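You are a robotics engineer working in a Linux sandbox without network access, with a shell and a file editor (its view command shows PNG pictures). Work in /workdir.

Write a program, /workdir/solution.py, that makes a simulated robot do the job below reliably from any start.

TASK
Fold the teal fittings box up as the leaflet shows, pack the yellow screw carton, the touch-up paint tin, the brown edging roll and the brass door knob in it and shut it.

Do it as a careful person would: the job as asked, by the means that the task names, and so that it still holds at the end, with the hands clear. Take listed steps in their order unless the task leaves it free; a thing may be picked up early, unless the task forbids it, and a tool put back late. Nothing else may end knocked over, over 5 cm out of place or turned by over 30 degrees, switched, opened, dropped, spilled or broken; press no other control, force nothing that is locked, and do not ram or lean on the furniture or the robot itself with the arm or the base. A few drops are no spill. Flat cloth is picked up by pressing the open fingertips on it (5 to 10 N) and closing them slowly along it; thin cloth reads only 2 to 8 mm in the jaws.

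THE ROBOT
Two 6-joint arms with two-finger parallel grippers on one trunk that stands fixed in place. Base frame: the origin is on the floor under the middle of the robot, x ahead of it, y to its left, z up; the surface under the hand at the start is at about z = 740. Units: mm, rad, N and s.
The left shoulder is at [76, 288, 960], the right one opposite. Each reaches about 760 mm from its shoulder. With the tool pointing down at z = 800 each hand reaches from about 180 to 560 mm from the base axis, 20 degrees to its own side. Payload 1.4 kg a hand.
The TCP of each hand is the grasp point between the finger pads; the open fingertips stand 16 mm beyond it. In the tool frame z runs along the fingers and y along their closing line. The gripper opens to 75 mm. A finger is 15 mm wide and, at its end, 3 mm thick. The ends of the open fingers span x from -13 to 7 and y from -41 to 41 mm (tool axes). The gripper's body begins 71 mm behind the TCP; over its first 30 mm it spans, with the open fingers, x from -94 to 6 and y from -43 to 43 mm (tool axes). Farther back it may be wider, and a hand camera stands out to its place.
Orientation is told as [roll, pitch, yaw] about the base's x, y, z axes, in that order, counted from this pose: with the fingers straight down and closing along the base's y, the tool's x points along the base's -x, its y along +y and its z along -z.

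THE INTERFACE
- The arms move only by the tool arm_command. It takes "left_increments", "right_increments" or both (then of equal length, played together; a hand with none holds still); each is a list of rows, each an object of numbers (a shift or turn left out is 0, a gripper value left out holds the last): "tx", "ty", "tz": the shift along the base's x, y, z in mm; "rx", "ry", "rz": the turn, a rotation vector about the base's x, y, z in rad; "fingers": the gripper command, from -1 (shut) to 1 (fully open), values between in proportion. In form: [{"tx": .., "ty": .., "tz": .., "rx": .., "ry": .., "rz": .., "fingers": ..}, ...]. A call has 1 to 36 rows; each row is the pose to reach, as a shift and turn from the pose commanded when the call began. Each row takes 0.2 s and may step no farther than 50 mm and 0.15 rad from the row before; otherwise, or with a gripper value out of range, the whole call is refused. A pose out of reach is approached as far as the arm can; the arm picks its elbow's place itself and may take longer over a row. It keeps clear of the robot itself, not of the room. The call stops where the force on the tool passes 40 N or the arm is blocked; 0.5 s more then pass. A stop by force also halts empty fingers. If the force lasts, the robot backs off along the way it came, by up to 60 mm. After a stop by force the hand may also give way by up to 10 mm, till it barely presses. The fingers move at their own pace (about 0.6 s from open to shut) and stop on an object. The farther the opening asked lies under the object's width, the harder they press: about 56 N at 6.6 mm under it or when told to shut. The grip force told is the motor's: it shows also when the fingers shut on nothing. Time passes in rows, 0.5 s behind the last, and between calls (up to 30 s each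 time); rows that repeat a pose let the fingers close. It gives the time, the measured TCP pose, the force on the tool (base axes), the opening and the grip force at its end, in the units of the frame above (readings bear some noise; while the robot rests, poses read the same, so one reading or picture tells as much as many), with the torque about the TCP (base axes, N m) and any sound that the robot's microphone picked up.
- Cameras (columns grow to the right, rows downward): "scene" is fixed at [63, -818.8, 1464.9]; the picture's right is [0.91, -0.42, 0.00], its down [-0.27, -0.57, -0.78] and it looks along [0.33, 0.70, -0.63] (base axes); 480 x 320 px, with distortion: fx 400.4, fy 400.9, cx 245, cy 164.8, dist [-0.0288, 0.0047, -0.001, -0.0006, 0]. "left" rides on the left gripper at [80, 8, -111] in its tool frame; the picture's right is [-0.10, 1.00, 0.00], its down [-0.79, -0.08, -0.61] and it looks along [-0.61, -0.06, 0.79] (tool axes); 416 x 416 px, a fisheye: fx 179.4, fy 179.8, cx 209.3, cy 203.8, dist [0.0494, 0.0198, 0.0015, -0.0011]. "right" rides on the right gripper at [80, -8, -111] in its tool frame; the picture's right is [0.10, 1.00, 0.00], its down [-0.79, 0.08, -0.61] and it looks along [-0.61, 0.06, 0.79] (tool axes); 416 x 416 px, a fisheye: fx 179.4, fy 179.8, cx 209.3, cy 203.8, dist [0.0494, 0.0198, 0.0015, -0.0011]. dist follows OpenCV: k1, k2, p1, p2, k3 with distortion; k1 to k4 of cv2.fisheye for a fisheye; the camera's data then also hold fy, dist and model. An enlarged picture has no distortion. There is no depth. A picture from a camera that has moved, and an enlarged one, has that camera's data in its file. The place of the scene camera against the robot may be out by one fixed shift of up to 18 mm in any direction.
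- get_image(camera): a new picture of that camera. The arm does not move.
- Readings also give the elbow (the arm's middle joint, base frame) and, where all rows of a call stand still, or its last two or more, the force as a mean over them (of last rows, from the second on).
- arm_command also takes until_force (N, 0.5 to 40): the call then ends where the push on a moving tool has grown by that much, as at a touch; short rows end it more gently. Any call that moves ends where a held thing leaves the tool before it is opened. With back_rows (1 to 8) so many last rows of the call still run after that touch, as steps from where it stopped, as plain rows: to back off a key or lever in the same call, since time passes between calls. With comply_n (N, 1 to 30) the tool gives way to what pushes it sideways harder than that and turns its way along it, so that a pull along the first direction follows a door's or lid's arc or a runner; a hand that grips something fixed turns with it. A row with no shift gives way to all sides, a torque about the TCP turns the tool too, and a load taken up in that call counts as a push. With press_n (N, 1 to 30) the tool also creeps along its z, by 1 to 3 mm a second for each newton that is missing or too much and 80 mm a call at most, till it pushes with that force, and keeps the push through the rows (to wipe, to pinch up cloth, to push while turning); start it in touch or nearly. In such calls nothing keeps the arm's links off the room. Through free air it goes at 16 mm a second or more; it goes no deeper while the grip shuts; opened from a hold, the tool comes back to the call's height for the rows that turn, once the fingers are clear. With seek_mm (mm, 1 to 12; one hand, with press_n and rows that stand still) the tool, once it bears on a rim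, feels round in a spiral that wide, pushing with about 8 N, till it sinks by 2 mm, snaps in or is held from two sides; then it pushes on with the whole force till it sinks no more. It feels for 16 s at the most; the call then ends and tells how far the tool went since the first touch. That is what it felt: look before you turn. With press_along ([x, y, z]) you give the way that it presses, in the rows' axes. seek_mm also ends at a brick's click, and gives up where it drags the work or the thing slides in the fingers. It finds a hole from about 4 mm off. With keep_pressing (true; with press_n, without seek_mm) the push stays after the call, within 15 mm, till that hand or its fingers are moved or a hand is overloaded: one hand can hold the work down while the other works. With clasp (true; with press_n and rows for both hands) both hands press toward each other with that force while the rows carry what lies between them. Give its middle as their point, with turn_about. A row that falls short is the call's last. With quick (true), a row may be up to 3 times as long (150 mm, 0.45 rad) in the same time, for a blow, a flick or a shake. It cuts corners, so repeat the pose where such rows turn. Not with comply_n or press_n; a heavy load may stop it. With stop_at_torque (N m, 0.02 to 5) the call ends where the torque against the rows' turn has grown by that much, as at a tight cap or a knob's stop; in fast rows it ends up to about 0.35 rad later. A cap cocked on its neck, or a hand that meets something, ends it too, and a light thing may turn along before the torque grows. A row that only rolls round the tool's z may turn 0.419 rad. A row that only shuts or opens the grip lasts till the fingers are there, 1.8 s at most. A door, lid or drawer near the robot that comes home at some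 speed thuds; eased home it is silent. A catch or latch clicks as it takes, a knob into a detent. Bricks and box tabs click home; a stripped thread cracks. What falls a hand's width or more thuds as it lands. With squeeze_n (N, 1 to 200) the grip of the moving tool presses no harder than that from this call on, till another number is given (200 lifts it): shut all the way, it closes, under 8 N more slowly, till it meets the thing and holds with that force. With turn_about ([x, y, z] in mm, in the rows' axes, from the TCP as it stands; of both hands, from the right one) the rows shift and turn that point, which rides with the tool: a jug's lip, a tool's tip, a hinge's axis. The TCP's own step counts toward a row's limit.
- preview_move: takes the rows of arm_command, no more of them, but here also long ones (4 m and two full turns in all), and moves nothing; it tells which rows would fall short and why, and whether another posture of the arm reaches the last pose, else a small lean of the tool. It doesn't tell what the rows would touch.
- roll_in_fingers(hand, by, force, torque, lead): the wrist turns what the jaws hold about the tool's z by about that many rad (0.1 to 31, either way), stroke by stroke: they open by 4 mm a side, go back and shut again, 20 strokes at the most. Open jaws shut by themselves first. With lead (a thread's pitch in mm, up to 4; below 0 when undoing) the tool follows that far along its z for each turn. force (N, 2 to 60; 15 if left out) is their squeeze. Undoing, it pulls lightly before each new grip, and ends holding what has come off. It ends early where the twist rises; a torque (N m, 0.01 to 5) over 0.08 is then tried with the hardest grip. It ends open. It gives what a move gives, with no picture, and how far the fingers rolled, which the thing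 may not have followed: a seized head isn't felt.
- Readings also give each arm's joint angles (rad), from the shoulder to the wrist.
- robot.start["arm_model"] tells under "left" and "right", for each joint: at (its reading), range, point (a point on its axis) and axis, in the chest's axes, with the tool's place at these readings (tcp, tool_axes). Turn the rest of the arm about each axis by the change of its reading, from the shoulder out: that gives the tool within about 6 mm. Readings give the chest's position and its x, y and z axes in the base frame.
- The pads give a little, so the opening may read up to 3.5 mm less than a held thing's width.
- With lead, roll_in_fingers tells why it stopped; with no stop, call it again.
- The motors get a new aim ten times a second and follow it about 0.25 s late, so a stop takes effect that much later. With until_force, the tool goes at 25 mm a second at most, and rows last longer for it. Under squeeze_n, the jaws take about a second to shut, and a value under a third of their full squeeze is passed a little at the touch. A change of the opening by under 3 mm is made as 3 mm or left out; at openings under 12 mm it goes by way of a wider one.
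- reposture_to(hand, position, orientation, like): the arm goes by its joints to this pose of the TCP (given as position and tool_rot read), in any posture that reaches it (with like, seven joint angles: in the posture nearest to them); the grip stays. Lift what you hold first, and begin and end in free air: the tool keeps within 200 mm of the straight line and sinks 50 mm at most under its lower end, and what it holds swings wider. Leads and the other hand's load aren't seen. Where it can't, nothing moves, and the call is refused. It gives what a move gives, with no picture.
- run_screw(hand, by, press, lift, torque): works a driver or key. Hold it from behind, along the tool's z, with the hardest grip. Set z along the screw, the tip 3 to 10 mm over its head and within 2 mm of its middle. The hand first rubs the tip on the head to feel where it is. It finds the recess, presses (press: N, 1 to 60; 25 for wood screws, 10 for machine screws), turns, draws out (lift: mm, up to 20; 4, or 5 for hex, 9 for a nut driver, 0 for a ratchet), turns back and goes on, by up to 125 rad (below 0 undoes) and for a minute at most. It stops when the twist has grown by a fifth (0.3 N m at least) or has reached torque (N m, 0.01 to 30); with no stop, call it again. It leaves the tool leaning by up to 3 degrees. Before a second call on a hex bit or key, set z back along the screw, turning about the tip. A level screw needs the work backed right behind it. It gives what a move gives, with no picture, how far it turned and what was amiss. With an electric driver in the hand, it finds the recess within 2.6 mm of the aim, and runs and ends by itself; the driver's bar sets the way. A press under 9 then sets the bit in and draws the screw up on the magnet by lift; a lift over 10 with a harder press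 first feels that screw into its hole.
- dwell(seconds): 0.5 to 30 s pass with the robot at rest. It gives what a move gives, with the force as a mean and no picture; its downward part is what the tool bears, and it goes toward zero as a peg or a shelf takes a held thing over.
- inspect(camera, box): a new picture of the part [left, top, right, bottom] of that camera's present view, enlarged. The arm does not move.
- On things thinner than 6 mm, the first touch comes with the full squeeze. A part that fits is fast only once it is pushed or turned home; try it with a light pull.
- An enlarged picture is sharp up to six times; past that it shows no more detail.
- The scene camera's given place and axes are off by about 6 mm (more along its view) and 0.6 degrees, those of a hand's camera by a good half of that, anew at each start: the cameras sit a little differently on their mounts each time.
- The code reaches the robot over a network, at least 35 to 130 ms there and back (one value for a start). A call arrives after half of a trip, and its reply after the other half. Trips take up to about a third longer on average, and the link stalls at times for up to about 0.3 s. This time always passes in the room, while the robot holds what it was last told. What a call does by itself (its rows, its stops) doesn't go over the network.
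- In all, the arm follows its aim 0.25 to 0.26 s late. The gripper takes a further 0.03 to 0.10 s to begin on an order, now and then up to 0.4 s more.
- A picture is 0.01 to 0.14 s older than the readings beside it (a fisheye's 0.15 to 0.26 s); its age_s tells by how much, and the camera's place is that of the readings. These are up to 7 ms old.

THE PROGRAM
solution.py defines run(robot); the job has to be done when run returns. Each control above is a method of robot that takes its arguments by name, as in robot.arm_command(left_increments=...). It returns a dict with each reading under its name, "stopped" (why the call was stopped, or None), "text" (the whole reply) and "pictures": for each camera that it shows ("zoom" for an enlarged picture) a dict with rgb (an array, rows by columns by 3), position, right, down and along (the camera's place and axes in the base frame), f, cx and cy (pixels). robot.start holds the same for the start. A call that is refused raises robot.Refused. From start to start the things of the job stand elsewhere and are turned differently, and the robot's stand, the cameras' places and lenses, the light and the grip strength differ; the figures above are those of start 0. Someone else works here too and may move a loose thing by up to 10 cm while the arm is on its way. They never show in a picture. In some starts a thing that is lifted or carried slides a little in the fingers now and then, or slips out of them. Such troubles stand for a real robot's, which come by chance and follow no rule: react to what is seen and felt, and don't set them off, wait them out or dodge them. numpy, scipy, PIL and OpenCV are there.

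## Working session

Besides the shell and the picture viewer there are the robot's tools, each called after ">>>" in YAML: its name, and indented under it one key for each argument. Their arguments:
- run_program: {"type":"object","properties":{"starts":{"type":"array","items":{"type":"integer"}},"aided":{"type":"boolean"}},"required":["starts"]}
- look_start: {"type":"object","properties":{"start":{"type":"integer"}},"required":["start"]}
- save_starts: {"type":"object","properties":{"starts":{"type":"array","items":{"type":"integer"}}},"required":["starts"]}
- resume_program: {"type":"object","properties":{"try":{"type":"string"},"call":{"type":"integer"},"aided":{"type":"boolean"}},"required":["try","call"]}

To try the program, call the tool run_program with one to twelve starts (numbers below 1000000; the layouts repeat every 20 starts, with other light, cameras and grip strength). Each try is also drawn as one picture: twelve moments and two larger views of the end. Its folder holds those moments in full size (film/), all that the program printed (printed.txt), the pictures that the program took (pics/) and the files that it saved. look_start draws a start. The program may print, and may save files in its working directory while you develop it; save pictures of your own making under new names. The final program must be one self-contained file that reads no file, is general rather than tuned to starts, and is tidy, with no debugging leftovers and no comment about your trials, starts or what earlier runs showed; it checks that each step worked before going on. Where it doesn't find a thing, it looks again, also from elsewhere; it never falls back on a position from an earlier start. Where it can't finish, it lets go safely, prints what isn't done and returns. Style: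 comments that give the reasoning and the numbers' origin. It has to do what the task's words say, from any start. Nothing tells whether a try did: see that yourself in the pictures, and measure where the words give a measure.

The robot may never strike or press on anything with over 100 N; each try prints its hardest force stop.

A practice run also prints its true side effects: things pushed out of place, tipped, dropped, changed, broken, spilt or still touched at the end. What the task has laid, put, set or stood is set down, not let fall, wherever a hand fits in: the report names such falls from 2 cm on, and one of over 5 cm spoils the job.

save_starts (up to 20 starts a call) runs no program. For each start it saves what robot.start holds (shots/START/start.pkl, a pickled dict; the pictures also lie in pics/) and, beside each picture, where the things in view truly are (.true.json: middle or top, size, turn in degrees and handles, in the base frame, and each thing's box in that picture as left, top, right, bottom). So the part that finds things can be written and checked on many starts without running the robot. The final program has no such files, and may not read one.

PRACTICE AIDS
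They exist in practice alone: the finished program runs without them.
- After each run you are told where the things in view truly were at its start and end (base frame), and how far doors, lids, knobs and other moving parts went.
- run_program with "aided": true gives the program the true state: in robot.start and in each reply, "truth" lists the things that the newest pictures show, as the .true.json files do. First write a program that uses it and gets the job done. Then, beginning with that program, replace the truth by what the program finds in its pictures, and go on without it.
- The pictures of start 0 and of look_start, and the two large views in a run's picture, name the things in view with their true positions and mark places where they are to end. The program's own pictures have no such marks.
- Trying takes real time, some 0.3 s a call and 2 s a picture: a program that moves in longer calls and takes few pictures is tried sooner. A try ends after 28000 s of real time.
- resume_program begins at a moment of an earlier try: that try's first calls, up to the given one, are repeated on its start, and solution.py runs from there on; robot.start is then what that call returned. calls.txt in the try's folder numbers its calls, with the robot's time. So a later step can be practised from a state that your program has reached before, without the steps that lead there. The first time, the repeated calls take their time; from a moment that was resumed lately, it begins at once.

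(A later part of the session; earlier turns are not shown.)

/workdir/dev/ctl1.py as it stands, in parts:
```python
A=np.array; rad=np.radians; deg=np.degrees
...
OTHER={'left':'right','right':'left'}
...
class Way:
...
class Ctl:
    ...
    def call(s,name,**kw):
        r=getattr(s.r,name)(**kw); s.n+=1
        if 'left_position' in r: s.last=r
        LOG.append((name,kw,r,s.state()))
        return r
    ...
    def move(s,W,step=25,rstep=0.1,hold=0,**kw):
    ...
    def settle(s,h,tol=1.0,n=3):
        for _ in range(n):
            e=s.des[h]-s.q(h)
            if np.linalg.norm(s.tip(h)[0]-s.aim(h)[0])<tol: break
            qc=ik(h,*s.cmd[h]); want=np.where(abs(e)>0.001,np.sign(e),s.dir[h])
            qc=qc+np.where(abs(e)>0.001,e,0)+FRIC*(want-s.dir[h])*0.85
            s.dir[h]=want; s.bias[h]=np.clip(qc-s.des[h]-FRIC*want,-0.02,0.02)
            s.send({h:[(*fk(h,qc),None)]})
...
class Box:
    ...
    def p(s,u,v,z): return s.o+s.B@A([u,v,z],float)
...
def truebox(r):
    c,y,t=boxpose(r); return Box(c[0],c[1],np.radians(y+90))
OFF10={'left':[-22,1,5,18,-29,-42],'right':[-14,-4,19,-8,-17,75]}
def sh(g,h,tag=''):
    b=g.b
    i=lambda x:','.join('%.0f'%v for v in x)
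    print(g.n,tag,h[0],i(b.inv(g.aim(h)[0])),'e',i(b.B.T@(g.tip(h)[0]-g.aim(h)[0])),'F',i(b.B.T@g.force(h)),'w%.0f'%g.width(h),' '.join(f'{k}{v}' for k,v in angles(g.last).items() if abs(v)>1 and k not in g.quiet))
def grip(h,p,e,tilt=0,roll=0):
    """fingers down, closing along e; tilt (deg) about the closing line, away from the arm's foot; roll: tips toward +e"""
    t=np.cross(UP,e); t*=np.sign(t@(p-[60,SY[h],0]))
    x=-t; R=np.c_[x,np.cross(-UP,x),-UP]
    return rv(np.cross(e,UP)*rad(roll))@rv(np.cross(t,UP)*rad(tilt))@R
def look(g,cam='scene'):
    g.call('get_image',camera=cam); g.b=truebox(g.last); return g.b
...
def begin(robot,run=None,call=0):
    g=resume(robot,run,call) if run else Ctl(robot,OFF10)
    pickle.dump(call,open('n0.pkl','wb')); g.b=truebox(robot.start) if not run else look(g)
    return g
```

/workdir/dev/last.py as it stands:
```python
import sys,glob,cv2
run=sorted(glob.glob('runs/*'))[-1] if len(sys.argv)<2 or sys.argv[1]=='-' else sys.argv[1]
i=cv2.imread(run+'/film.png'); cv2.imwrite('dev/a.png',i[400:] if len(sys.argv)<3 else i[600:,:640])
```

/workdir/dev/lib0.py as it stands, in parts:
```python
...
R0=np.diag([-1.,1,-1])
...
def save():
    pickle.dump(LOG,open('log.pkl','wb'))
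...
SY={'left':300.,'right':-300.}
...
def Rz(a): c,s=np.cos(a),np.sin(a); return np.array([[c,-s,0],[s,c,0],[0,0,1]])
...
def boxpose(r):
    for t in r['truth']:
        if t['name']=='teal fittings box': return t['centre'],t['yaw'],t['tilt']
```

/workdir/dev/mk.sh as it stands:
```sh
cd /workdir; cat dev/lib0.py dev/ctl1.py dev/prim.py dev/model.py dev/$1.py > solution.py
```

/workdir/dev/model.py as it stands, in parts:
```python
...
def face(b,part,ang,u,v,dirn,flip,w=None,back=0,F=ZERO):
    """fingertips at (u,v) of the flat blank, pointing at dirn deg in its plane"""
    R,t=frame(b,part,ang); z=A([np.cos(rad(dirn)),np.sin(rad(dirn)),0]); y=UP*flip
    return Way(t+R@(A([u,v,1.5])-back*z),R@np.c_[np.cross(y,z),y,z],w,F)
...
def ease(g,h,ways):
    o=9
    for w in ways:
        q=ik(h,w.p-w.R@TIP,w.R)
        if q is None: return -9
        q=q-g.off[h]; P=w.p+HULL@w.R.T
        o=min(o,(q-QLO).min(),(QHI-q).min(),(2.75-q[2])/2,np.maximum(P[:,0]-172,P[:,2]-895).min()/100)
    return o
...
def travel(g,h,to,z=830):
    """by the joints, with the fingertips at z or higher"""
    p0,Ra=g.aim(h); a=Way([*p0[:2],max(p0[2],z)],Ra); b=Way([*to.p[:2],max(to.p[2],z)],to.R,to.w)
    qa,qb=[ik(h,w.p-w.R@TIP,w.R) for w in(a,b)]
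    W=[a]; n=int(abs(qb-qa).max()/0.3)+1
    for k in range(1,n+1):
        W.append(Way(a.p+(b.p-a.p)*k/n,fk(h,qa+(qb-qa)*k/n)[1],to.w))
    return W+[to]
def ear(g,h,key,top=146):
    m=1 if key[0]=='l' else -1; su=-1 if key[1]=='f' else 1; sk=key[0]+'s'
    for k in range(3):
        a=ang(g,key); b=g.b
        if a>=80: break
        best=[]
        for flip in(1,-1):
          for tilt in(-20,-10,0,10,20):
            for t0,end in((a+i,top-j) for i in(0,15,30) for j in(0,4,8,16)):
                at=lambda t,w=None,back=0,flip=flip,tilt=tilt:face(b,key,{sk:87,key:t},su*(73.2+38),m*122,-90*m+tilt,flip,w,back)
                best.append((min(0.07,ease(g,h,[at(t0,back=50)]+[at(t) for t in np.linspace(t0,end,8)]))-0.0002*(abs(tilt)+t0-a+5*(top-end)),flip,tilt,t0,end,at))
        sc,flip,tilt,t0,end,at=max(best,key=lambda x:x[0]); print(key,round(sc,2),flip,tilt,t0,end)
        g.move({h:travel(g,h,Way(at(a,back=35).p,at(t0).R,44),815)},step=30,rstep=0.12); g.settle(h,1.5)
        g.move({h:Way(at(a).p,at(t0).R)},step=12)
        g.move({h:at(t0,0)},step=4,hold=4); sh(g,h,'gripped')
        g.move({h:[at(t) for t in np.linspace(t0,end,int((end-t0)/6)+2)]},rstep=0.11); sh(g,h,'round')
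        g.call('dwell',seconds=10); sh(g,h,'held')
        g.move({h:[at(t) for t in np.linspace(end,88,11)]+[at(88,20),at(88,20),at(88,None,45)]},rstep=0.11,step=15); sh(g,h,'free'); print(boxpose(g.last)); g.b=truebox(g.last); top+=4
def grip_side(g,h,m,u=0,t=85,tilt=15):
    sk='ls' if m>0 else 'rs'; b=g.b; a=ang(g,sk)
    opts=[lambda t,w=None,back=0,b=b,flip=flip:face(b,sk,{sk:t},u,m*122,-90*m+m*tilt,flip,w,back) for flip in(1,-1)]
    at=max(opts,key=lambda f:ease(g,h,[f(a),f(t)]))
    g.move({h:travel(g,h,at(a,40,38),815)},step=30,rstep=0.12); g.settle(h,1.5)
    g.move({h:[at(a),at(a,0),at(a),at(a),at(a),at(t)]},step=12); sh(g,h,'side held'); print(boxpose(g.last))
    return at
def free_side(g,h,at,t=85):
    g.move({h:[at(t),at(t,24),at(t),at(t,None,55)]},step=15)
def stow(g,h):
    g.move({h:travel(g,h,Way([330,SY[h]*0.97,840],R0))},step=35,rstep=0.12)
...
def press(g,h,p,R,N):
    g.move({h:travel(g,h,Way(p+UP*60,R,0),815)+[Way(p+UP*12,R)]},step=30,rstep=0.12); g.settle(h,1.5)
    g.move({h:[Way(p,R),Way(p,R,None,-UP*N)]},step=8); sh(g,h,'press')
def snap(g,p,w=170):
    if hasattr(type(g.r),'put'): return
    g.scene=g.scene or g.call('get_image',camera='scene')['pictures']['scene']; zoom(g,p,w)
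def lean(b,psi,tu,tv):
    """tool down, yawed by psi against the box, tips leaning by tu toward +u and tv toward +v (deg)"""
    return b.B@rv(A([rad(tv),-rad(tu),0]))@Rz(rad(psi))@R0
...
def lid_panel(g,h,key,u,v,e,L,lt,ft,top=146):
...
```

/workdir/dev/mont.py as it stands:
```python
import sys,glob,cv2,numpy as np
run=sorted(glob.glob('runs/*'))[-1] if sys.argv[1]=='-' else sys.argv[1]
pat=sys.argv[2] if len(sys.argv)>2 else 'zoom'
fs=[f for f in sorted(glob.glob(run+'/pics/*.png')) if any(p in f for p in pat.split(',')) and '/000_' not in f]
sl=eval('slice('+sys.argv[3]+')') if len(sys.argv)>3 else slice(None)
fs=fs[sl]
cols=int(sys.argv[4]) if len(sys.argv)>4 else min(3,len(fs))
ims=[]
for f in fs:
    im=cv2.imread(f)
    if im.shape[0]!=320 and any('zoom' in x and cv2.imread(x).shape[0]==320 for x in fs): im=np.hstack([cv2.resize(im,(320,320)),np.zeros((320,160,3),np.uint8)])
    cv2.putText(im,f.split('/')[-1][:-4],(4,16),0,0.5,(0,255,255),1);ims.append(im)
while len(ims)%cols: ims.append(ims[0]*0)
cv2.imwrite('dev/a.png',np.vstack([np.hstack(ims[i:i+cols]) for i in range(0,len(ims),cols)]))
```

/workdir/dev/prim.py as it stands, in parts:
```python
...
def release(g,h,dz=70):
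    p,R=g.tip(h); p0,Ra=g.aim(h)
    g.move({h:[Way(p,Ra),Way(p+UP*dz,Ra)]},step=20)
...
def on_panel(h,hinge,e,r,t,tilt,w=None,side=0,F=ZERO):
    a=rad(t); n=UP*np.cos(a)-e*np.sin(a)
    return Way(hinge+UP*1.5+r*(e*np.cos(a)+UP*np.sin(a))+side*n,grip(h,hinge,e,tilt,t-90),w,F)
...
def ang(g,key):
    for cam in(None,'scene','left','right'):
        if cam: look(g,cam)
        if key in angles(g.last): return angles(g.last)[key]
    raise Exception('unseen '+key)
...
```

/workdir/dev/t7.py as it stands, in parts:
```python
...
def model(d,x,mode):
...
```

View /workdir/dev/a.png

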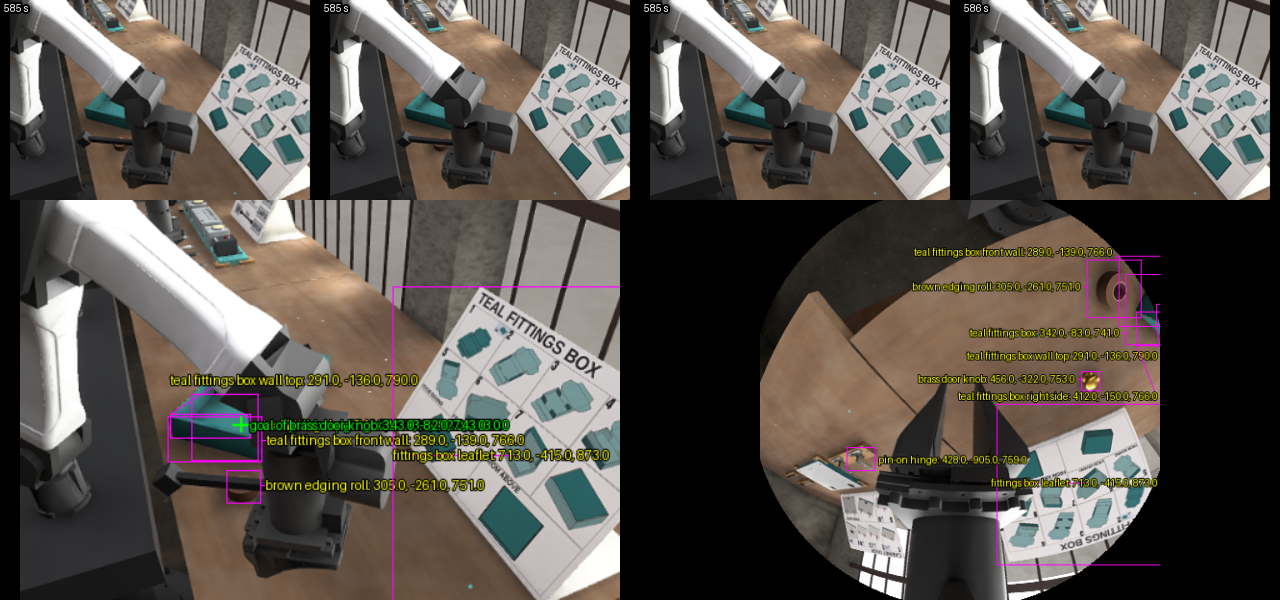

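```bash
cd /workdir; cat >> dev/model.py <<'E'
def away(g,h):
    m=1 if h=='left' else -1
    g.move({h:travel(g,h,Way([270,500*m,850],Rz(0.6*m)@R0))},step=35,rstep=0.12)
E
cat > dev/e9.py <<'E'
def run(robot):
    try:
        g=begin(robot,'032_start10',264); g.quiet='ls rs lfe rfe lbe rbe fw wt iw'.split()
        stow(g,'right'); g.move({'left':travel(g,'left',Way([430,150,840],Rz(-0.3)@R0))},step=35,rstep=0.12)
        lid_panel(g,'left','lf',268,0,(1,0,0),38,10,30); stow(g,'left'); print('flap',g.n); look(g); snap(g,g.b.p(100,0,0),260)
    finally: save()
E
sh dev/mk.sh e9; python3 dev/dry.py 032_start10:264 2>&1 | tail -5
```

```text
  File "/workdir/solution.py", line 497, in lid_panel
    a=ang(g,key)
  File "/workdir/solution.py", line 311, in ang
    raise Exception('unseen '+key)
Exception: unseen lf
```

>>> resume_program:
  try: "runs/032_start10"
  call: 264
  aided: true

```text
start 10: the program crashed; ended at 617 s after 18 calls; force stops 0; side effects: none; picture: runs/033_start10/film.png
truly, at the start (base frame, mm): teal fittings box middle [431.0, -42.0, 741.0], turned -97.0 degrees; yellow screw carton middle [265.0, 130.0, 752.0], turned -71.0 degrees; teal fittings box inside top [432.0, -42.0, 743.0], turned -97.0 degrees; touch-up paint tin middle [520.0, 223.0, 755.0], turned 151.0 degrees; brown edging roll middle [305.0, -261.0, 751.0], turned -140.0 degrees; brass door knob middle [456.0, -322.0, 753.0], turned -138.0 degrees; teal fittings box left front ear middle [345.0, 91.0, 742.0], turned to 0.0 degrees (shut 90.0, open 0.0); teal fittings box right front ear middle [314.0, -149.0, 741.0], turned to -0.0 degrees (shut 90.0, open 0.0); teal fittings box right side middle [415.0, -162.0, 741.0], turned to 0.0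 degrees (shut 90.0, open 0.0); teal fittings box wall top middle [304.0, -26.0, 741.0], turned to -0.0 degrees (shut 90.0, open 0.0); teal fittings box inner wall middle [277.0, -22.0, 741.0], turned to -0.0 degrees (shut 90.0, open 0.0); teal fittings box front wall middle [331.0, -29.0, 741.0], turned to -0.0 degrees (shut 90.0, open 0.0); teal fittings box left side middle [446.0, 78.0, 741.0], turned to 0.0 degrees (shut 90.0, open 0.0); teal fittings box right back ear middle [515.0, -174.0, 742.0], turned to 0.0 degrees (shut 90.0, open 0.0); teal fittings box left back ear middle [545.0, 65.0, 741.0], turned to 0.0 degrees (shut 90.0, open 0.0); teal fittings box back wall middle [531.0, -55.0, 741.0], turned to -0.0 degrees (shut 90.0, open 0.0)
truly, at the end (base frame, mm): teal fittings box middle [338.0, -87.0, 742.0], turned -43.0 degrees; yellow screw carton middle [306.0, 335.0, 752.0], turned -72.0 degrees; teal fittings box inside top [339.0, -86.0, 743.0], turned -43.0 degrees; touch-up paint tin middle [401.0, 334.0, 755.0], turned 150.0 degrees; brown edging roll middle [305.0, -261.0, 751.0], turned -140.0 degrees; brass door knob middle [456.0, -322.0, 753.0], turned -138.0 degrees; teal fittings box lid flap middle [534.0, 121.0, 749.0], turned to 22.0 degrees (shut 90.0, open 0.0); teal fittings box lid middle [472.0, 56.0, 741.0], turned to 0.1 degrees (shut 90.0, open 0.0); teal fittings box right lid wing middle [542.0, -5.0, 760.0], turned to 86.3 degrees (shut 90.0, open 0.0); teal fittings box left lid wing middle [407.0, 122.0, 760.0], turned to 86.3 degrees (shut 90.0, open 0.0); teal fittings box wall top middle [288.0, -140.0, 790.0], turned to 86.3 degrees (shut 90.0, open 0.0); teal fittings box right side middle [409.0, -153.0,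 766.0], turned to 89.0 degrees (shut 90.0, open 0.0); teal fittings box front wall middle [285.0, -143.0, 766.0], turned to 89.4 degrees (shut 90.0, open 0.0); teal fittings box back wall middle [407.0, -13.0, 742.0], turned to -0.1 degrees (shut 90.0, open 0.0); teal fittings box inner wall middle [290.0, -138.0, 766.0], turned to 92.8 degrees (shut 90.0, open 0.0); teal fittings box left back ear middle [339.0, 17.0, 766.0], turned to 83.5 degrees (shut 90.0, open 0.0)
truly, parts that move: teal fittings box left front ear turns from 90 (shut) to 0 (open) degrees: 0 at the start, 0 to 0 on the way, 0 at the end; teal fittings box right front ear turns from 90 (shut) to 0 (open) degrees: -0 at the start, -0 to -0 on the way, -0 at the end; teal fittings box right side turns from 90 (shut) to 0 (open) degrees: 0 at the start, 0 to 89 on the way, 89 at the end; teal fittings box wall top turns from 90 (shut) to 0 (open) degrees: -0 at the start, -0 to 86.5 on the way, 86.3 at the end; teal fittings box inner wall turns from 90 (shut) to 0 (open) degrees: -0 at the start, -0 to 92.8 on the way, 92.8 at the end; teal fittings box front wall turns from 90 (shut) to 0 (open) degrees: -0 at the start, -0 to 89.4 on the way, 89.4 at the end; teal fittings box left side turns from 90 (shut) to 0 (open) degrees: 0 at the start, 0 to 89.1 on the way, 89 at the end; teal fittings box right back ear turns from 90 (shut) to 0 (open) degrees: 0 at the start, 0 to 86.1 on the way, 85.9 at the end
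270 down l 275,-0,2 e -2,3,-3 F -0,0,-13 w75 llw86 rlw86
271 shut l 272,0,2 e 1,1,-4 F -0,0,-19 w67 llw86 rlw86
272 17 l 270,0,13 e -1,1,-5 F -2,2,-12 w63 lf30 llw86 rlw86
273 free l 269,1,63 e 1,-0,-2 F -0,0,-0 w75 lf10 rlw86 llw86
278 down l 275,-0,2 e -2,2,-4 F 0,0,-13 w75 lf10 llw86 rlw86
279 shut l 272,-0,2 e -0,1,-4 F -0,0,-18 w69 lf10 llw86 rlw86
280 12 l 271,0,11 e -2,0,-5 F -1,1,-14 w65 lf31 llw86 rlw86
281 24 l 267,-0,17 e -1,-0,-5 F -2,2,-13 w55 lf50 rlw86 llw86
282 free l 266,-0,66 e -0,1,-3 F -1,1,3 w75 lf22 rlw86 llw86
Traceback (most recent call last):
  File "solution.py", line 513, in run
    lid_panel(g,'left','lf',268,0,(1,0,0),38,10,30); stow(g,'left'); print('flap',g.n); look(g); snap(g,g.b.p(100,0,0),260)
    ~~~~~~~~~^^^^^^^^^^^^^^^^^^^^^^^^^^^^^^^^^^^^^^
  File "solution.py", line 501, in lid_panel
    lt+=15; r,t=take_panel(g,h,*fr(g.b),L,a,lt); turn_panel(g,h,*fr(g.b),r,t,95,lt); turn_panel(g,h,*fr(g.b),r,95,55,lt); let_go(g,h)
                ~~~~~~~~~~^^^^^^^^^^^^^^^^^^^^^
  File "solution.py", line 293, in take_panel
    g.move({h:[up,Way(c+e*14+UP*45,R,w),Way(c+e*14,R)]},step=25); g.settle(h,1.5); sh(g,h,'beside')
    ~~~~~~^^^^^^^^^^^^^^^^^^^^^^^^^^^^^^^^^^^^^^^^^^^^^^^^^^^^^^
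  File "solution.py", line 153, in move
    if q is None or min((q-s.off[h]-QLO).min(),(QHI-q+s.off[h]).min())<0.02: raise Exception(f'reach {h} {pk} {q}')
                                                                             ^^^^^^^^^^^^^^^^^^^^^^^^^^^^^^^^^^^^^^
Exception: reach left [541.8 131.6 800. ] None
```

```bash
cd /workdir; cat > dev/r3.py <<'E'
for f in('lib0','ctl1','prim','model'): exec(open(f'dev/{f}.py').read())
class G: off={h:A(OFF10[h])/1000 for h in SY}
def take(h,hinge,e,L,t0,tilt):
    t=50; a0,a=rad(t0),rad(t); corner=5*np.sin(rad(tilt))
    d=min(24,(L*np.sin(a0)-4.5)/np.sin(a)-corner); w=26
    along=e*np.cos(a)+UP*np.sin(a); n=UP*np.cos(a)-e*np.sin(a); R=grip(h,hinge,e,tilt,t-90)
    edge=hinge+UP*1.5+L*(e*np.cos(a0)+UP*np.sin(a0)); c=edge-along*d+n*(w/2-3)
    return ease(G,h,[Way(c+e*14+UP*45,R,w),Way(c+e*14,R)])
def fold(h,hinge,e,tilt,r=22): return ease(G,h,[on_panel(h,hinge,e,r,t,tilt) for t in range(50,151,10)]+[on_panel(h,hinge,e,r+50,50,tilt)])
for c in((338,-87,47),(320,-110,55),(330,-130,60),(340,-140,65)):
    b=Box(c[0],c[1],rad(c[2])); print(c)
    for name,h,u,v,e in(('lw','right',205,92,(0,1,0)),('rw','right',205,-92,(0,-1,0)),('fl','left',268,0,(1,0,0))):
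        print(' ',name,[(t,round(take(h,b.p(u,v,0),b.d(*e),38,20,t),2),round(fold(h,b.p(u,v,0),b.d(*e),t),2)) for t in range(10,61,10)])
E
python3 dev/r3.py | sed 's/np.float64//g'
```

```text
(338, -87, 47)
  lw [(10, -9, -9), (20, -9, -9), (30, (0.42), (0.52)), (40, (0.28), (0.38)), (50, (0.09), (0.25)), (60, (0.02), (0.19))]
  rw [(10, -9, -9), (20, -9, -9), (30, -9, -9), (40, (0.66), (0.55)), (50, (0.68), (0.47)), (60, (0.63), (0.36))]
  fl [(10, -9, -9), (20, -9, -9), (30, (0.41), (0.32)), (40, (0.65), (0.33)), (50, (0.61), (0.26)), (60, (0.48), (0.02))]
(320, -110, 55)
  lw [(10, -9, -9), (20, (0.28), (0.2)), (30, (0.23), (0.15)), (40, (0.2), (0.12)), (50, (0.09), (0.09)), (60, (-0.14), (-0.12))]
  rw [(10, -9, -9), (20, -9, -9), (30, -9, -9), (40, (0.62), (0.45)), (50, (0.61), (0.38)), (60, (0.62), (0.21))]
  fl [(10, (0.05), -9), (20, (0.54), (0.45)), (30, (0.65), (0.4)), (40, (0.5), (0.29)), (50, (0.38), (0.21)), (60, (0.29), (-3.98))]
(330, -130, 60)
  lw [(10, (0.23), -9), (20, (0.17), (0.08)), (30, (0.12), (0.04)), (40, (0.1), (0.02)), (50, (0.01), (-0.07)), (60, (-0.14), (-0.15))]
  rw [(10, -9, -9), (20, -9, -9), (30, -9, -9), (40, -9, -9), (50, (0.57), (0.35)), (60, (0.55), (0.16))]
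  fl [(10, (0.35), (0.31)), (20, (0.7), (0.43)), (30, (0.55), (0.41)), (40, (0.42), (0.3)), (50, (0.31), (0.21)), (60, (0.23), (0.1))]
(340, -140, 65)
  lw [(10, (0.1), -9), (20, (0.04), -9), (30, (0.02), (-0.07)), (40, (-0.03), (-0.12)), (50, (-0.13), (-0.19)), (60, (-0.19), (-0.26))]
  rw [(10, -9, -9), (20, -9, -9), (30, -9, -9), (40, -9, -9), (50, (0.54), (0.33)), (60, (0.5), (0.14))]
  fl [(10, (0.55), (0.24)), (20, (0.6), (0.43)), (30, (0.46), (0.39)), (40, (0.35), (0.28)), (50, (0.25), (0.2)), (60, (0.17), (0.13))]
```

```bash
cd /workdir; cat >> dev/model.py <<'E'
def raise_back(g,h,key,lidto=0):
    m=1 if key=='llw' else -1; a=ang(g,key); b=g.b; best=[]
    for flip in(1,-1):
        for d in range(0,61,10):
            at=lambda t,w=None,back=0,flip=flip,d=d:face(b,key,{'bw':min(t,90),'lid':max(t-90,0),key:a},215,110*m,(-90-d)*m,flip,w,back)
            best.append((min(0.2,ease(g,h,[at(0,back=50)]+[at(t) for t in np.linspace(0,90+lidto,8)]))-0.001*abs(d-35),flip,d,at))
    sc,flip,d,at=max(best,key=lambda x:x[0]); print('back',[(round(float(x[0]),2),x[1],x[2]) for x in best if x[0]>0])
    g.move({h:travel(g,h,at(0,30,40),815)},step=30,rstep=0.12); g.settle(h,1.5)
    g.move({h:[at(0),at(0,0)]},step=12,hold=3); sh(g,h,'gripped')
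    for t0,t1 in((0,45),(45,90+lidto)):
        g.move({h:[at(t) for t in np.linspace(t0,t1,10)]},step=15); sh(g,h,t1); print(boxpose(g.last))
    g.call('dwell',seconds=10); sh(g,h,'held')
    g.move({h:[at(t) for t in np.linspace(90+lidto,52,8)]+[at(52,24),at(52),at(52,None,45)]},step=15); sh(g,h,'free'); look(g); print(boxpose(g.last))
E
cat > dev/e9.py <<'E'
def run(robot):
    try:
        g=begin(robot,'033_start10',282); g.quiet='ls rs lfe rfe lbe rbe fw wt iw'.split()
        lid_panel(g,'left','lf',268,0,(1,0,0),38,22,35); print('flap',g.n); look(g); snap(g,g.b.p(100,0,0),260)
        raise_back(g,'left','llw'); stow(g,'left'); print('back',g.n); look(g); snap(g,g.b.p(60,0,50),260)
    finally: save()
E
sh dev/mk.sh e9; python3 dev/dry.py 033_start10:282 v 2>&1 | grep -v "^[0-9]\|^(\[" | tail
```

```text
  File "/workdir/solution.py", line 501, in lid_panel
    lt+=15; r,t=take_panel(g,h,*fr(g.b),L,a,lt); turn_panel(g,h,*fr(g.b),r,t,95,lt); turn_panel(g,h,*fr(g.b),r,95,55,lt); let_go(g,h)
                                                 ~~~~~~~~~~^^^^^^^^^^^^^^^^^^^^^^^^
  File "/workdir/solution.py", line 301, in turn_panel
    g.move({h:[on_panel(h,hinge,e,r,t,tilt) for t in np.linspace(t0,t1,int(abs(t1-t0)/6)+2)[1:]]},rstep=0.11)
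    ~~~~~~^^^^^^^^^^^^^^^^^^^^^^^^^^^^^^^^^^^^^^^^^^^^^^^^^^^^^^^^^^^^^^^^^^^^^^^^^^^^^^^^^^^^^^^^^^^^^^^^^^^
  File "/workdir/solution.py", line 153, in move
    if q is None or min((q-s.off[h]-QLO).min(),(QHI-q+s.off[h]).min())<0.02: raise Exception(f'reach {h} {pk} {q}')
                                                                             ^^^^^^^^^^^^^^^^^^^^^^^^^^^^^^^^^^^^^^
Exception: reach left [525.  113.6 771.1] [ 0.2  1.   2.2 -1.5  1.   0.1]
```

>>> resume_program:
  try: "runs/033_start10"
  call: 282
  aided: true

```text
start 10: the program ran to its end; ended at 689 s after 32 calls; force stops 0; side effects: none; picture: runs/034_start10/film.png
truly, at the start (base frame, mm): teal fittings box middle [431.0, -42.0, 741.0], turned -97.0 degrees; yellow screw carton middle [265.0, 130.0, 752.0], turned -71.0 degrees; teal fittings box inside top [432.0, -42.0, 743.0], turned -97.0 degrees; touch-up paint tin middle [520.0, 223.0, 755.0], turned 151.0 degrees; brown edging roll middle [305.0, -261.0, 751.0], turned -140.0 degrees; brass door knob middle [456.0, -322.0, 753.0], turned -138.0 degrees; teal fittings box left front ear middle [345.0, 91.0, 742.0], turned to 0.0 degrees (shut 90.0, open 0.0); teal fittings box right front ear middle [314.0, -149.0, 741.0], turned to -0.0 degrees (shut 90.0, open 0.0); teal fittings box right side middle [415.0, -162.0, 741.0], turned to 0.0 degrees (shut 90.0, open 0.0); teal fittings box wall top middle [304.0, -26.0, 741.0], turned to -0.0 degrees (shut 90.0, open 0.0); teal fittings box inner wall middle [277.0, -22.0, 741.0], turned to -0.0 degrees (shut 90.0, open 0.0); teal fittings box front wall middle [331.0, -29.0, 741.0], turned to -0.0 degrees (shut 90.0, open 0.0); teal fittings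 box left side middle [446.0, 78.0, 741.0], turned to 0.0 degrees (shut 90.0, open 0.0); teal fittings box right back ear middle [515.0, -174.0, 742.0], turned to 0.0 degrees (shut 90.0, open 0.0); teal fittings box left back ear middle [545.0, 65.0, 741.0], turned to 0.0 degrees (shut 90.0, open 0.0); teal fittings box back wall middle [531.0, -55.0, 741.0], turned to -0.0 degrees (shut 90.0, open 0.0)
truly, at the end (base frame, mm): teal fittings box middle [333.0, -92.0, 742.0], turned -45.0 degrees; yellow screw carton middle [306.0, 335.0, 752.0], turned -72.0 degrees; teal fittings box inside top [334.0, -90.0, 743.0], turned -45.0 degrees; touch-up paint tin middle [401.0, 334.0, 755.0], turned 150.0 degrees; brown edging roll middle [305.0, -261.0, 751.0], turned -140.0 degrees; brass door knob middle [456.0, -322.0, 753.0], turned -138.0 degrees; teal fittings box wall top middle [281.0, -144.0, 790.0], turned to 86.2 degrees (shut 90.0, open 0.0); teal fittings box right side middle [402.0, -160.0, 766.0], turned to 89.0 degrees (shut 90.0, open 0.0); teal fittings box front wall middle [279.0, -147.0, 766.0], turned to 89.4 degrees (shut 90.0, open 0.0); teal fittings box inner wall middle [284.0, -141.0, 766.0], turned to 93.0 degrees (shut 90.0, open 0.0); teal fittings box left lid wing middle [391.0, 101.0, 797.0], turned to 84.4 degrees (shut 90.0, open 0.0); teal fittings box right back ear middle [436.0, -87.0, 767.0], turned to 85.6 degrees (shut 90.0, open 0.0); teal fittings box lid flap middle [499.0, 77.0, 835.0], turned to 86.0 degrees (shut 90.0, open 0.0); teal fittings box lid middle [463.0, 41.0, 780.0], turned to 33.3 degrees (shut 90.0, open 0.0); teal fittings box left back ear middle [337.0, 12.0, 767.0], turned to 83.3 degrees (shut 90.0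, open 0.0); teal fittings box left side middle [264.0, -24.0, 766.0], turned to 89.0 degrees (shut 90.0, open 0.0)
truly, parts that move: teal fittings box left front ear turns from 90 (shut) to 0 (open) degrees: 0 at the start, 0 to 0 on the way, 0 at the end; teal fittings box right front ear turns from 90 (shut) to 0 (open) degrees: -0 at the start, -0 to -0 on the way, -0 at the end; teal fittings box right side turns from 90 (shut) to 0 (open) degrees: 0 at the start, 0 to 89 on the way, 89 at the end; teal fittings box wall top turns from 90 (shut) to 0 (open) degrees: -0 at the start, -0 to 86.3 on the way, 86.2 at the end; teal fittings box inner wall turns from 90 (shut) to 0 (open) degrees: -0 at the start, -0 to 93 on the way, 93 at the end; teal fittings box front wall turns from 90 (shut) to 0 (open) degrees: -0 at the start, -0 to 89.4 on the way, 89.4 at the end; teal fittings box left side turns from 90 (shut) to 0 (open) degrees: 0 at the start, 0 to 89 on the way, 89 at the end; teal fittings box right back ear turns from 90 (shut) to 0 (open) degrees: 0 at the start, 0 to 86 on the way, 85.6 at the end
286 beside l 303,-0,15 e 0,0,-1 F 0,-1,-0 w26 lf22 llw86 rlw86
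287 under l 289,0,15 e 2,-1,-2 F -0,-0,-0 w26 lf22 llw86 rlw86
288 gripped l 286,-0,23 e -3,-1,3 F 0,-1,-2 w2 lf47 llw86 rlw86
289 95 tool 94 l 266,0,30 e -1,-4,3 F 1,-1,-2 w2 lf93 llw86 rlw86
290 55 tool 55 l 284,-0,25 e 1,-2,1 F -0,-0,-1 w2 lf54 llw86 rlw86
291 free l 316,-0,70 e 2,1,-2 F -0,-0,-0 w24 lf46 llw86 rlw86
([334.0, -85.0, 741.0], -44.0, 0)
295 over l 279,-0,10 e -0,-2,4 F 0,-0,-0 w27 lf46 llw86 rlw86
296 gripped l 277,-0,12 e -0,-0,3 F -0,-0,0 w2 lf50 llw86 rlw86
297 146 tool 146 l 256,0,9 e -1,-3,5 F -0,0,1 w2 lf144 llw86 rlw86
298 held l 256,0,9 e -1,-2,5 F -0,0,1 w2 lf145 llw86 rlw86
299 88 tool 88 l 268,0,15 e -0,-1,4 F -0,1,1 w2 lf88 llw86 rlw86
300 free l 270,0,70 e -2,-2,5 F 0,-0,0 w24 lf86 llw86 rlw86
([331.0, -84.0, 741.0], -45.0, 0)
flap 300
back [(0.02, -1, 40)]
306 gripped l 215,93,19 e -4,-4,21 F -0,-2,-6 w2 llw100 lf86 rlw86
307 45 l 162,93,112 e -6,-1,4 F 1,0,-1 w2 llw86 lf86 lid30 bw11 rlw86
([333.0, -94.0, 746.0], -44.0, 3)
308 90 l 59,93,140 e -0,1,-1 F -1,0,1 w2 llw84 lf86 lid71 bw11
([326.0, -100.0, 754.0], -42.0, 9)
309 held l 59,93,140 e -1,0,-1 F -0,0,1 w2 llw84 lf86 lid72 bw10
310 free l 138,96,166 e -0,0,0 F -0,0,1 w24 llw84 lf86 lid33 bw-2 rlw86
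([333.0, -92.0, 742.0], -45.0, 0)
back 312
```

```bash
cd /workdir; python3 dev/mont.py - zoom 0,99 2; cp dev/a.png dev/b.png; python3 dev/last.py
```

```text
(no output)
```

View /workdir/dev/b.png

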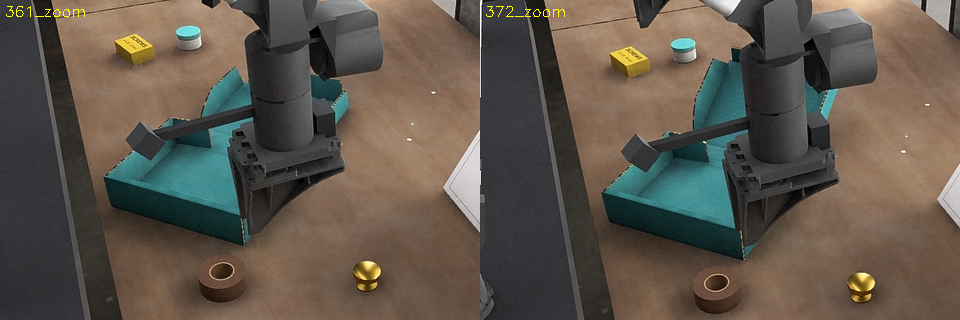

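View /workdir/runs/034_start10/film.png

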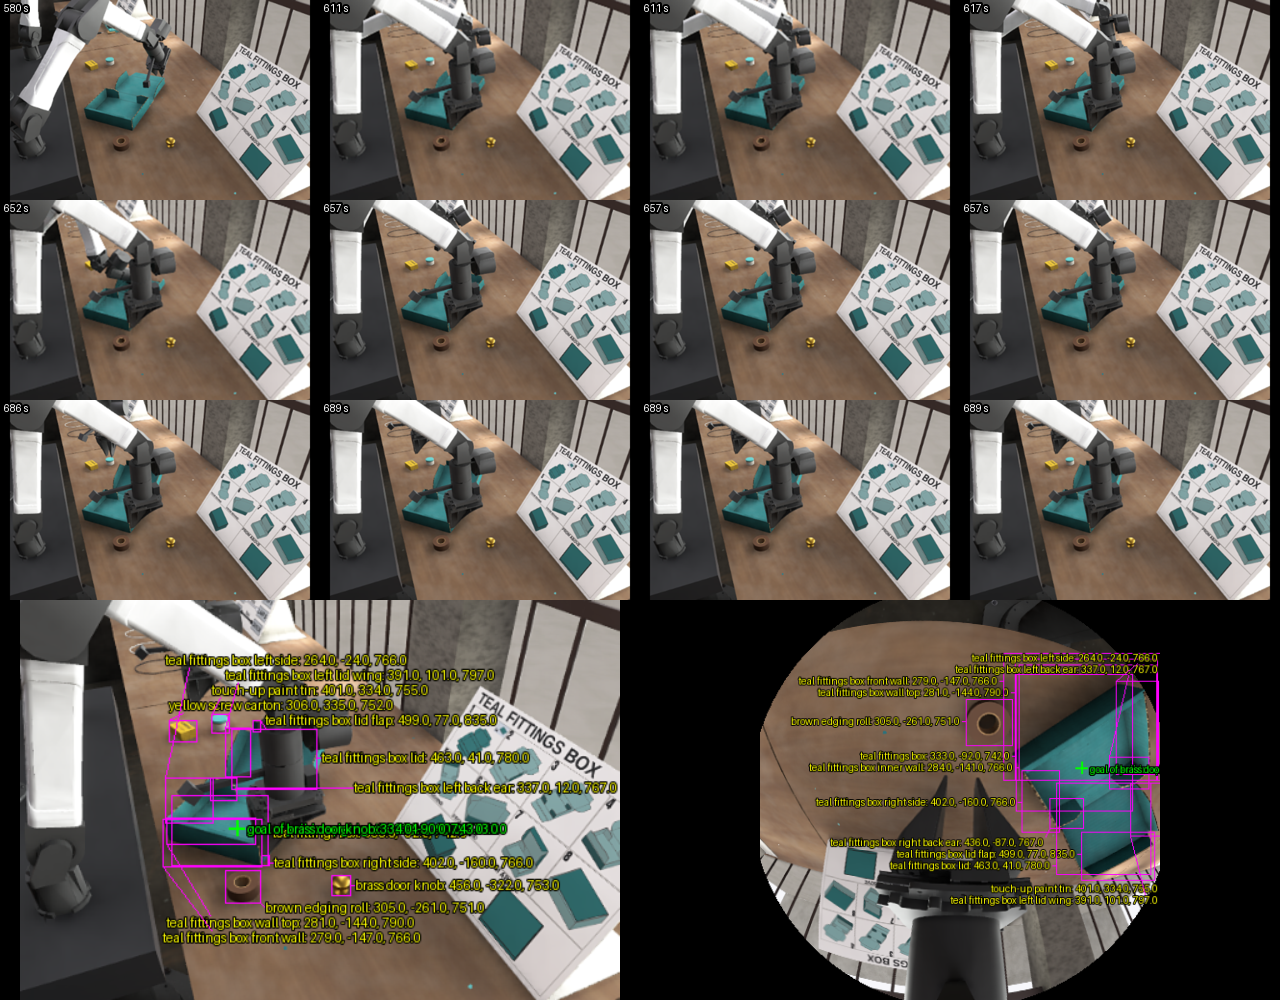

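```bash
cd /workdir; python3 - <<'E'
s=open('dev/model.py').read()
s=s.replace("def ear(g,h,key,top=146):","def ear(g,h,key,top=146,goal=80):").replace("        if a>=80: break\n        best=[]","        if a>=goal: break\n        best=[]")
s=s.replace("for d in range(0,61,10):\n            at=lambda t,w=None,back=0,flip=flip,d=d:face(b,key,{'bw'","for d in((0,10) if flip*m<0 else(0,10,20,30,40)):\n            at=lambda t,w=None,back=0,flip=flip,d=d:face(b,key,{'bw'")
s=s.replace("def raise_back(g,h,key,lidto=0):","def raise_back(g,h,key,lidto=-20):").replace("np.linspace(90+lidto,52,8)]+[at(52,24),at(52),at(52,None,45)]","np.linspace(90+lidto,38,8)]+[at(38,24),at(38),at(38,None,45)]").replace("a},215,110*m","a},205,112*m")
open('dev/model.py','w').write(s)
E
cat > dev/e9.py <<'E'
def run(robot):
    try:
        g=begin(robot,'034_start10',300); g.quiet='ls rs lfe rfe fw wt iw lf'.split()
        for m in(1,-1):
            h='left' if m>0 else 'right'; o=OTHER[h]
            at=grip_side(g,o,-m,-30,89,0); g.b=truebox(g.last)
            ear(g,h,h[0]+'be',158,89); stow(g,h); free_side(g,o,at,89); look(g); print(boxpose(g.last))
        print('ears',g.n)
        raise_back(g,'left','llw'); stow(g,'left'); print('back',g.n); look(g); snap(g,g.b.p(60,0,50),260)
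    finally: save()
E
sh dev/mk.sh e9; python3 dev/dry.py 034_start10:300 v 2>&1 | grep -v "^[0-9]\|^(\[" | tail -30
```

```text
Traceback (most recent call last):
  File "/workdir/dev/dry.py", line 58, in <module>
    with contextlib.redirect_stdout(sys.stdout if len(sys.argv)>2 else io.StringIO()): runpy.run_path(src)['run'](f)
                                                                                       ~~~~~~~~~~~~~~~~~~~~~~~~~~^^^
  File "/workdir/solution.py", line 527, in run
    at=grip_side(g,o,-m,-30,89,0); g.b=truebox(g.last)
  File "/workdir/solution.py", line 415, in grip_side
    sk='ls' if m>0 else 'rs'; b=g.b; a=ang(g,sk)
                                       ~~~^^^^^^
  File "/workdir/solution.py", line 311, in ang
    raise Exception('unseen '+key)
Exception: unseen rs
```

```bash
cd /workdir; python3 - <<'E'
s=open('dev/prim.py').read()
s=s.replace("    raise Exception('unseen '+key)","    print('unseen',key); return {'ls':89,'rs':89}.get(key,85)")
open('dev/prim.py','w').write(s)
E
sh dev/mk.sh e9; python3 dev/dry.py 034_start10:300 v 2>&1 | grep -v "^[0-9]\|^(\[" | tail -30
```

```text
BODY near 363 left row 0 1
ARMS near 363 row 1 21
BODY near 364 left row 0 1
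ARMS near 364 row 0 21
BODY near 365 left row 0 1
ARMS near 365 row 1 22
BODY near 366 left row 0 1
ARMS near 366 row 3 5
BODY near 367 left row 0 1
ARMS near 367 row 0 5
BODY near 368 left row 0 1
ARMS near 368 row 2 5
BODY near 370 left row 0 1
ARMS near 370 row 20 12
BODY near 371 left row 0 1
ARMS near 371 row 2 12
BODY near 372 left row 2 1
BODY near 381 left row 10 -4
BODY near 383 left row 0 -4
unseen rs
lbe 0.07 -1 0 83 158
lbe 0.07 -1 0 83 162
lbe 0.07 -1 0 83 166
rbe 0.07 -1 0 86 158
rbe 0.07 -1 0 86 162
rbe 0.07 -1 0 86 166
ears 374
back [(0.05, 1, 0), (0.02, 1, 10), (0.02, 1, 20)]
back 386
dry ok 387 calls 766 s
```

```bash
cd /workdir; for t in "10,89,15" "0,89,-15" "10,89,-10"; do sed -i "s/grip_side(g,o,-m,[-0-9,]*)/grip_side(g,o,-m,$t)/" dev/e9.py; sh dev/mk.sh e9; echo $t; python3 dev/dry.py 034_start10:300 2>&1 | awk '{print $1,$2,$NF}' | sort | uniq -c | tr '\n' ';'; done
```

```text
10,89,15
      1 ARMS near -1;      2 ARMS near -3;      6 ARMS near -4;      6 ARMS near -5;      4 ARMS near -6;      3 ARMS near -7;      2 ARMS near 1;      2 ARMS near 10;      2 ARMS near 13;      1 ARMS near 15;      2 ARMS near 16;      5 ARMS near 3;      2 ARMS near 6;      2 ARMS near 7;      7 ARMS near 8;      3 ARMS near 9;      2 BODY near -4;      1 BODY near 3;      2 BODY near 5;      1 BODY near 6;      1 dry ok s;0,89,-15
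      2 ARMS near -1;      9 ARMS near -10;      3 ARMS near -2;     11 ARMS near -3;      1 ARMS near -5;      6 ARMS near -6;      2 ARMS near -7;      1 ARMS near -8;      2 ARMS near -9;      8 ARMS near 0;      1 ARMS near 2;      4 ARMS near 5;      2 BODY near -4;      1 dry ok s;10,89,-10
      1 ARMS near -1;      2 ARMS near -10;      1 ARMS near -11;      8 ARMS near -2;      7 ARMS near -3;      3 ARMS near -4;      4 ARMS near -5;      2 ARMS near -6;      7 ARMS near -7;      8 ARMS near -9;      1 ARMS near 0;      2 ARMS near 4;      4 ARMS near 9;      2 BODY near -4;      1 dry ok s;
```

```bash
cd /workdir; cat > dev/e9.py <<'E'
def run(robot):
    try:
        g=begin(robot,'034_start10',300); g.quiet='ls rs lfe rfe fw wt iw lf'.split()
        b=g.b; press(g,'left',b.p(235,20,3),lean(b,-60,-5,-20),10)
        for k in('lbe','rbe'): ear(g,'right',k,158,89)
        stow(g,'right'); release(g,'left'); look(g); print('ears',g.n)
        raise_back(g,'left','llw'); stow(g,'left'); print('back',g.n); look(g); snap(g,g.b.p(60,0,50),260)
    finally: save()
E
sh dev/mk.sh e9; python3 dev/dry.py 034_start10:300 v 2>&1 | grep -v "^[0-9]\|^(\[" | tail -30
```

```text
ARMS near 333 row 10 3
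BODY near 363 left row 10 -4
BODY near 365 left row 1 -4
lbe 0.07 1 0 83 158
lbe 0.07 1 0 83 162
lbe 0.07 1 0 83 166
rbe 0.07 -1 0 86 158
rbe 0.07 -1 0 86 162
rbe 0.07 -1 0 86 166
ears 357
back [(0.05, 1, 0), (0.02, 1, 10), (0.02, 1, 20)]
back 368
dry ok 369 calls 758 s
```

```bash
cd /workdir; sed -i "s/b.p(235,20,3),lean(b,-60,-5,-20)/b.p(240,20,3),lean(b,-90,-20,-20)/; s/raise_back(g,'left','llw')/raise_back(g,'left','llw',-32)/" dev/e9.py; sh dev/mk.sh e9; python3 dev/dry.py 034_start10:300 v 2>&1 | grep -v "^[0-9]\|^(\[" | tail -30
```

```text
lbe 0.07 1 0 83 158
lbe 0.07 1 0 83 162
lbe 0.07 1 0 83 166
rbe 0.07 -1 0 86 158
rbe 0.07 -1 0 86 162
rbe 0.07 -1 0 86 166
ears 357
back [(0.17, 1, 0), (0.17, 1, 10), (0.06, 1, 20), (0.1, -1, 0), (0.18, -1, 10)]
back 368
dry ok 369 calls 754 s
```

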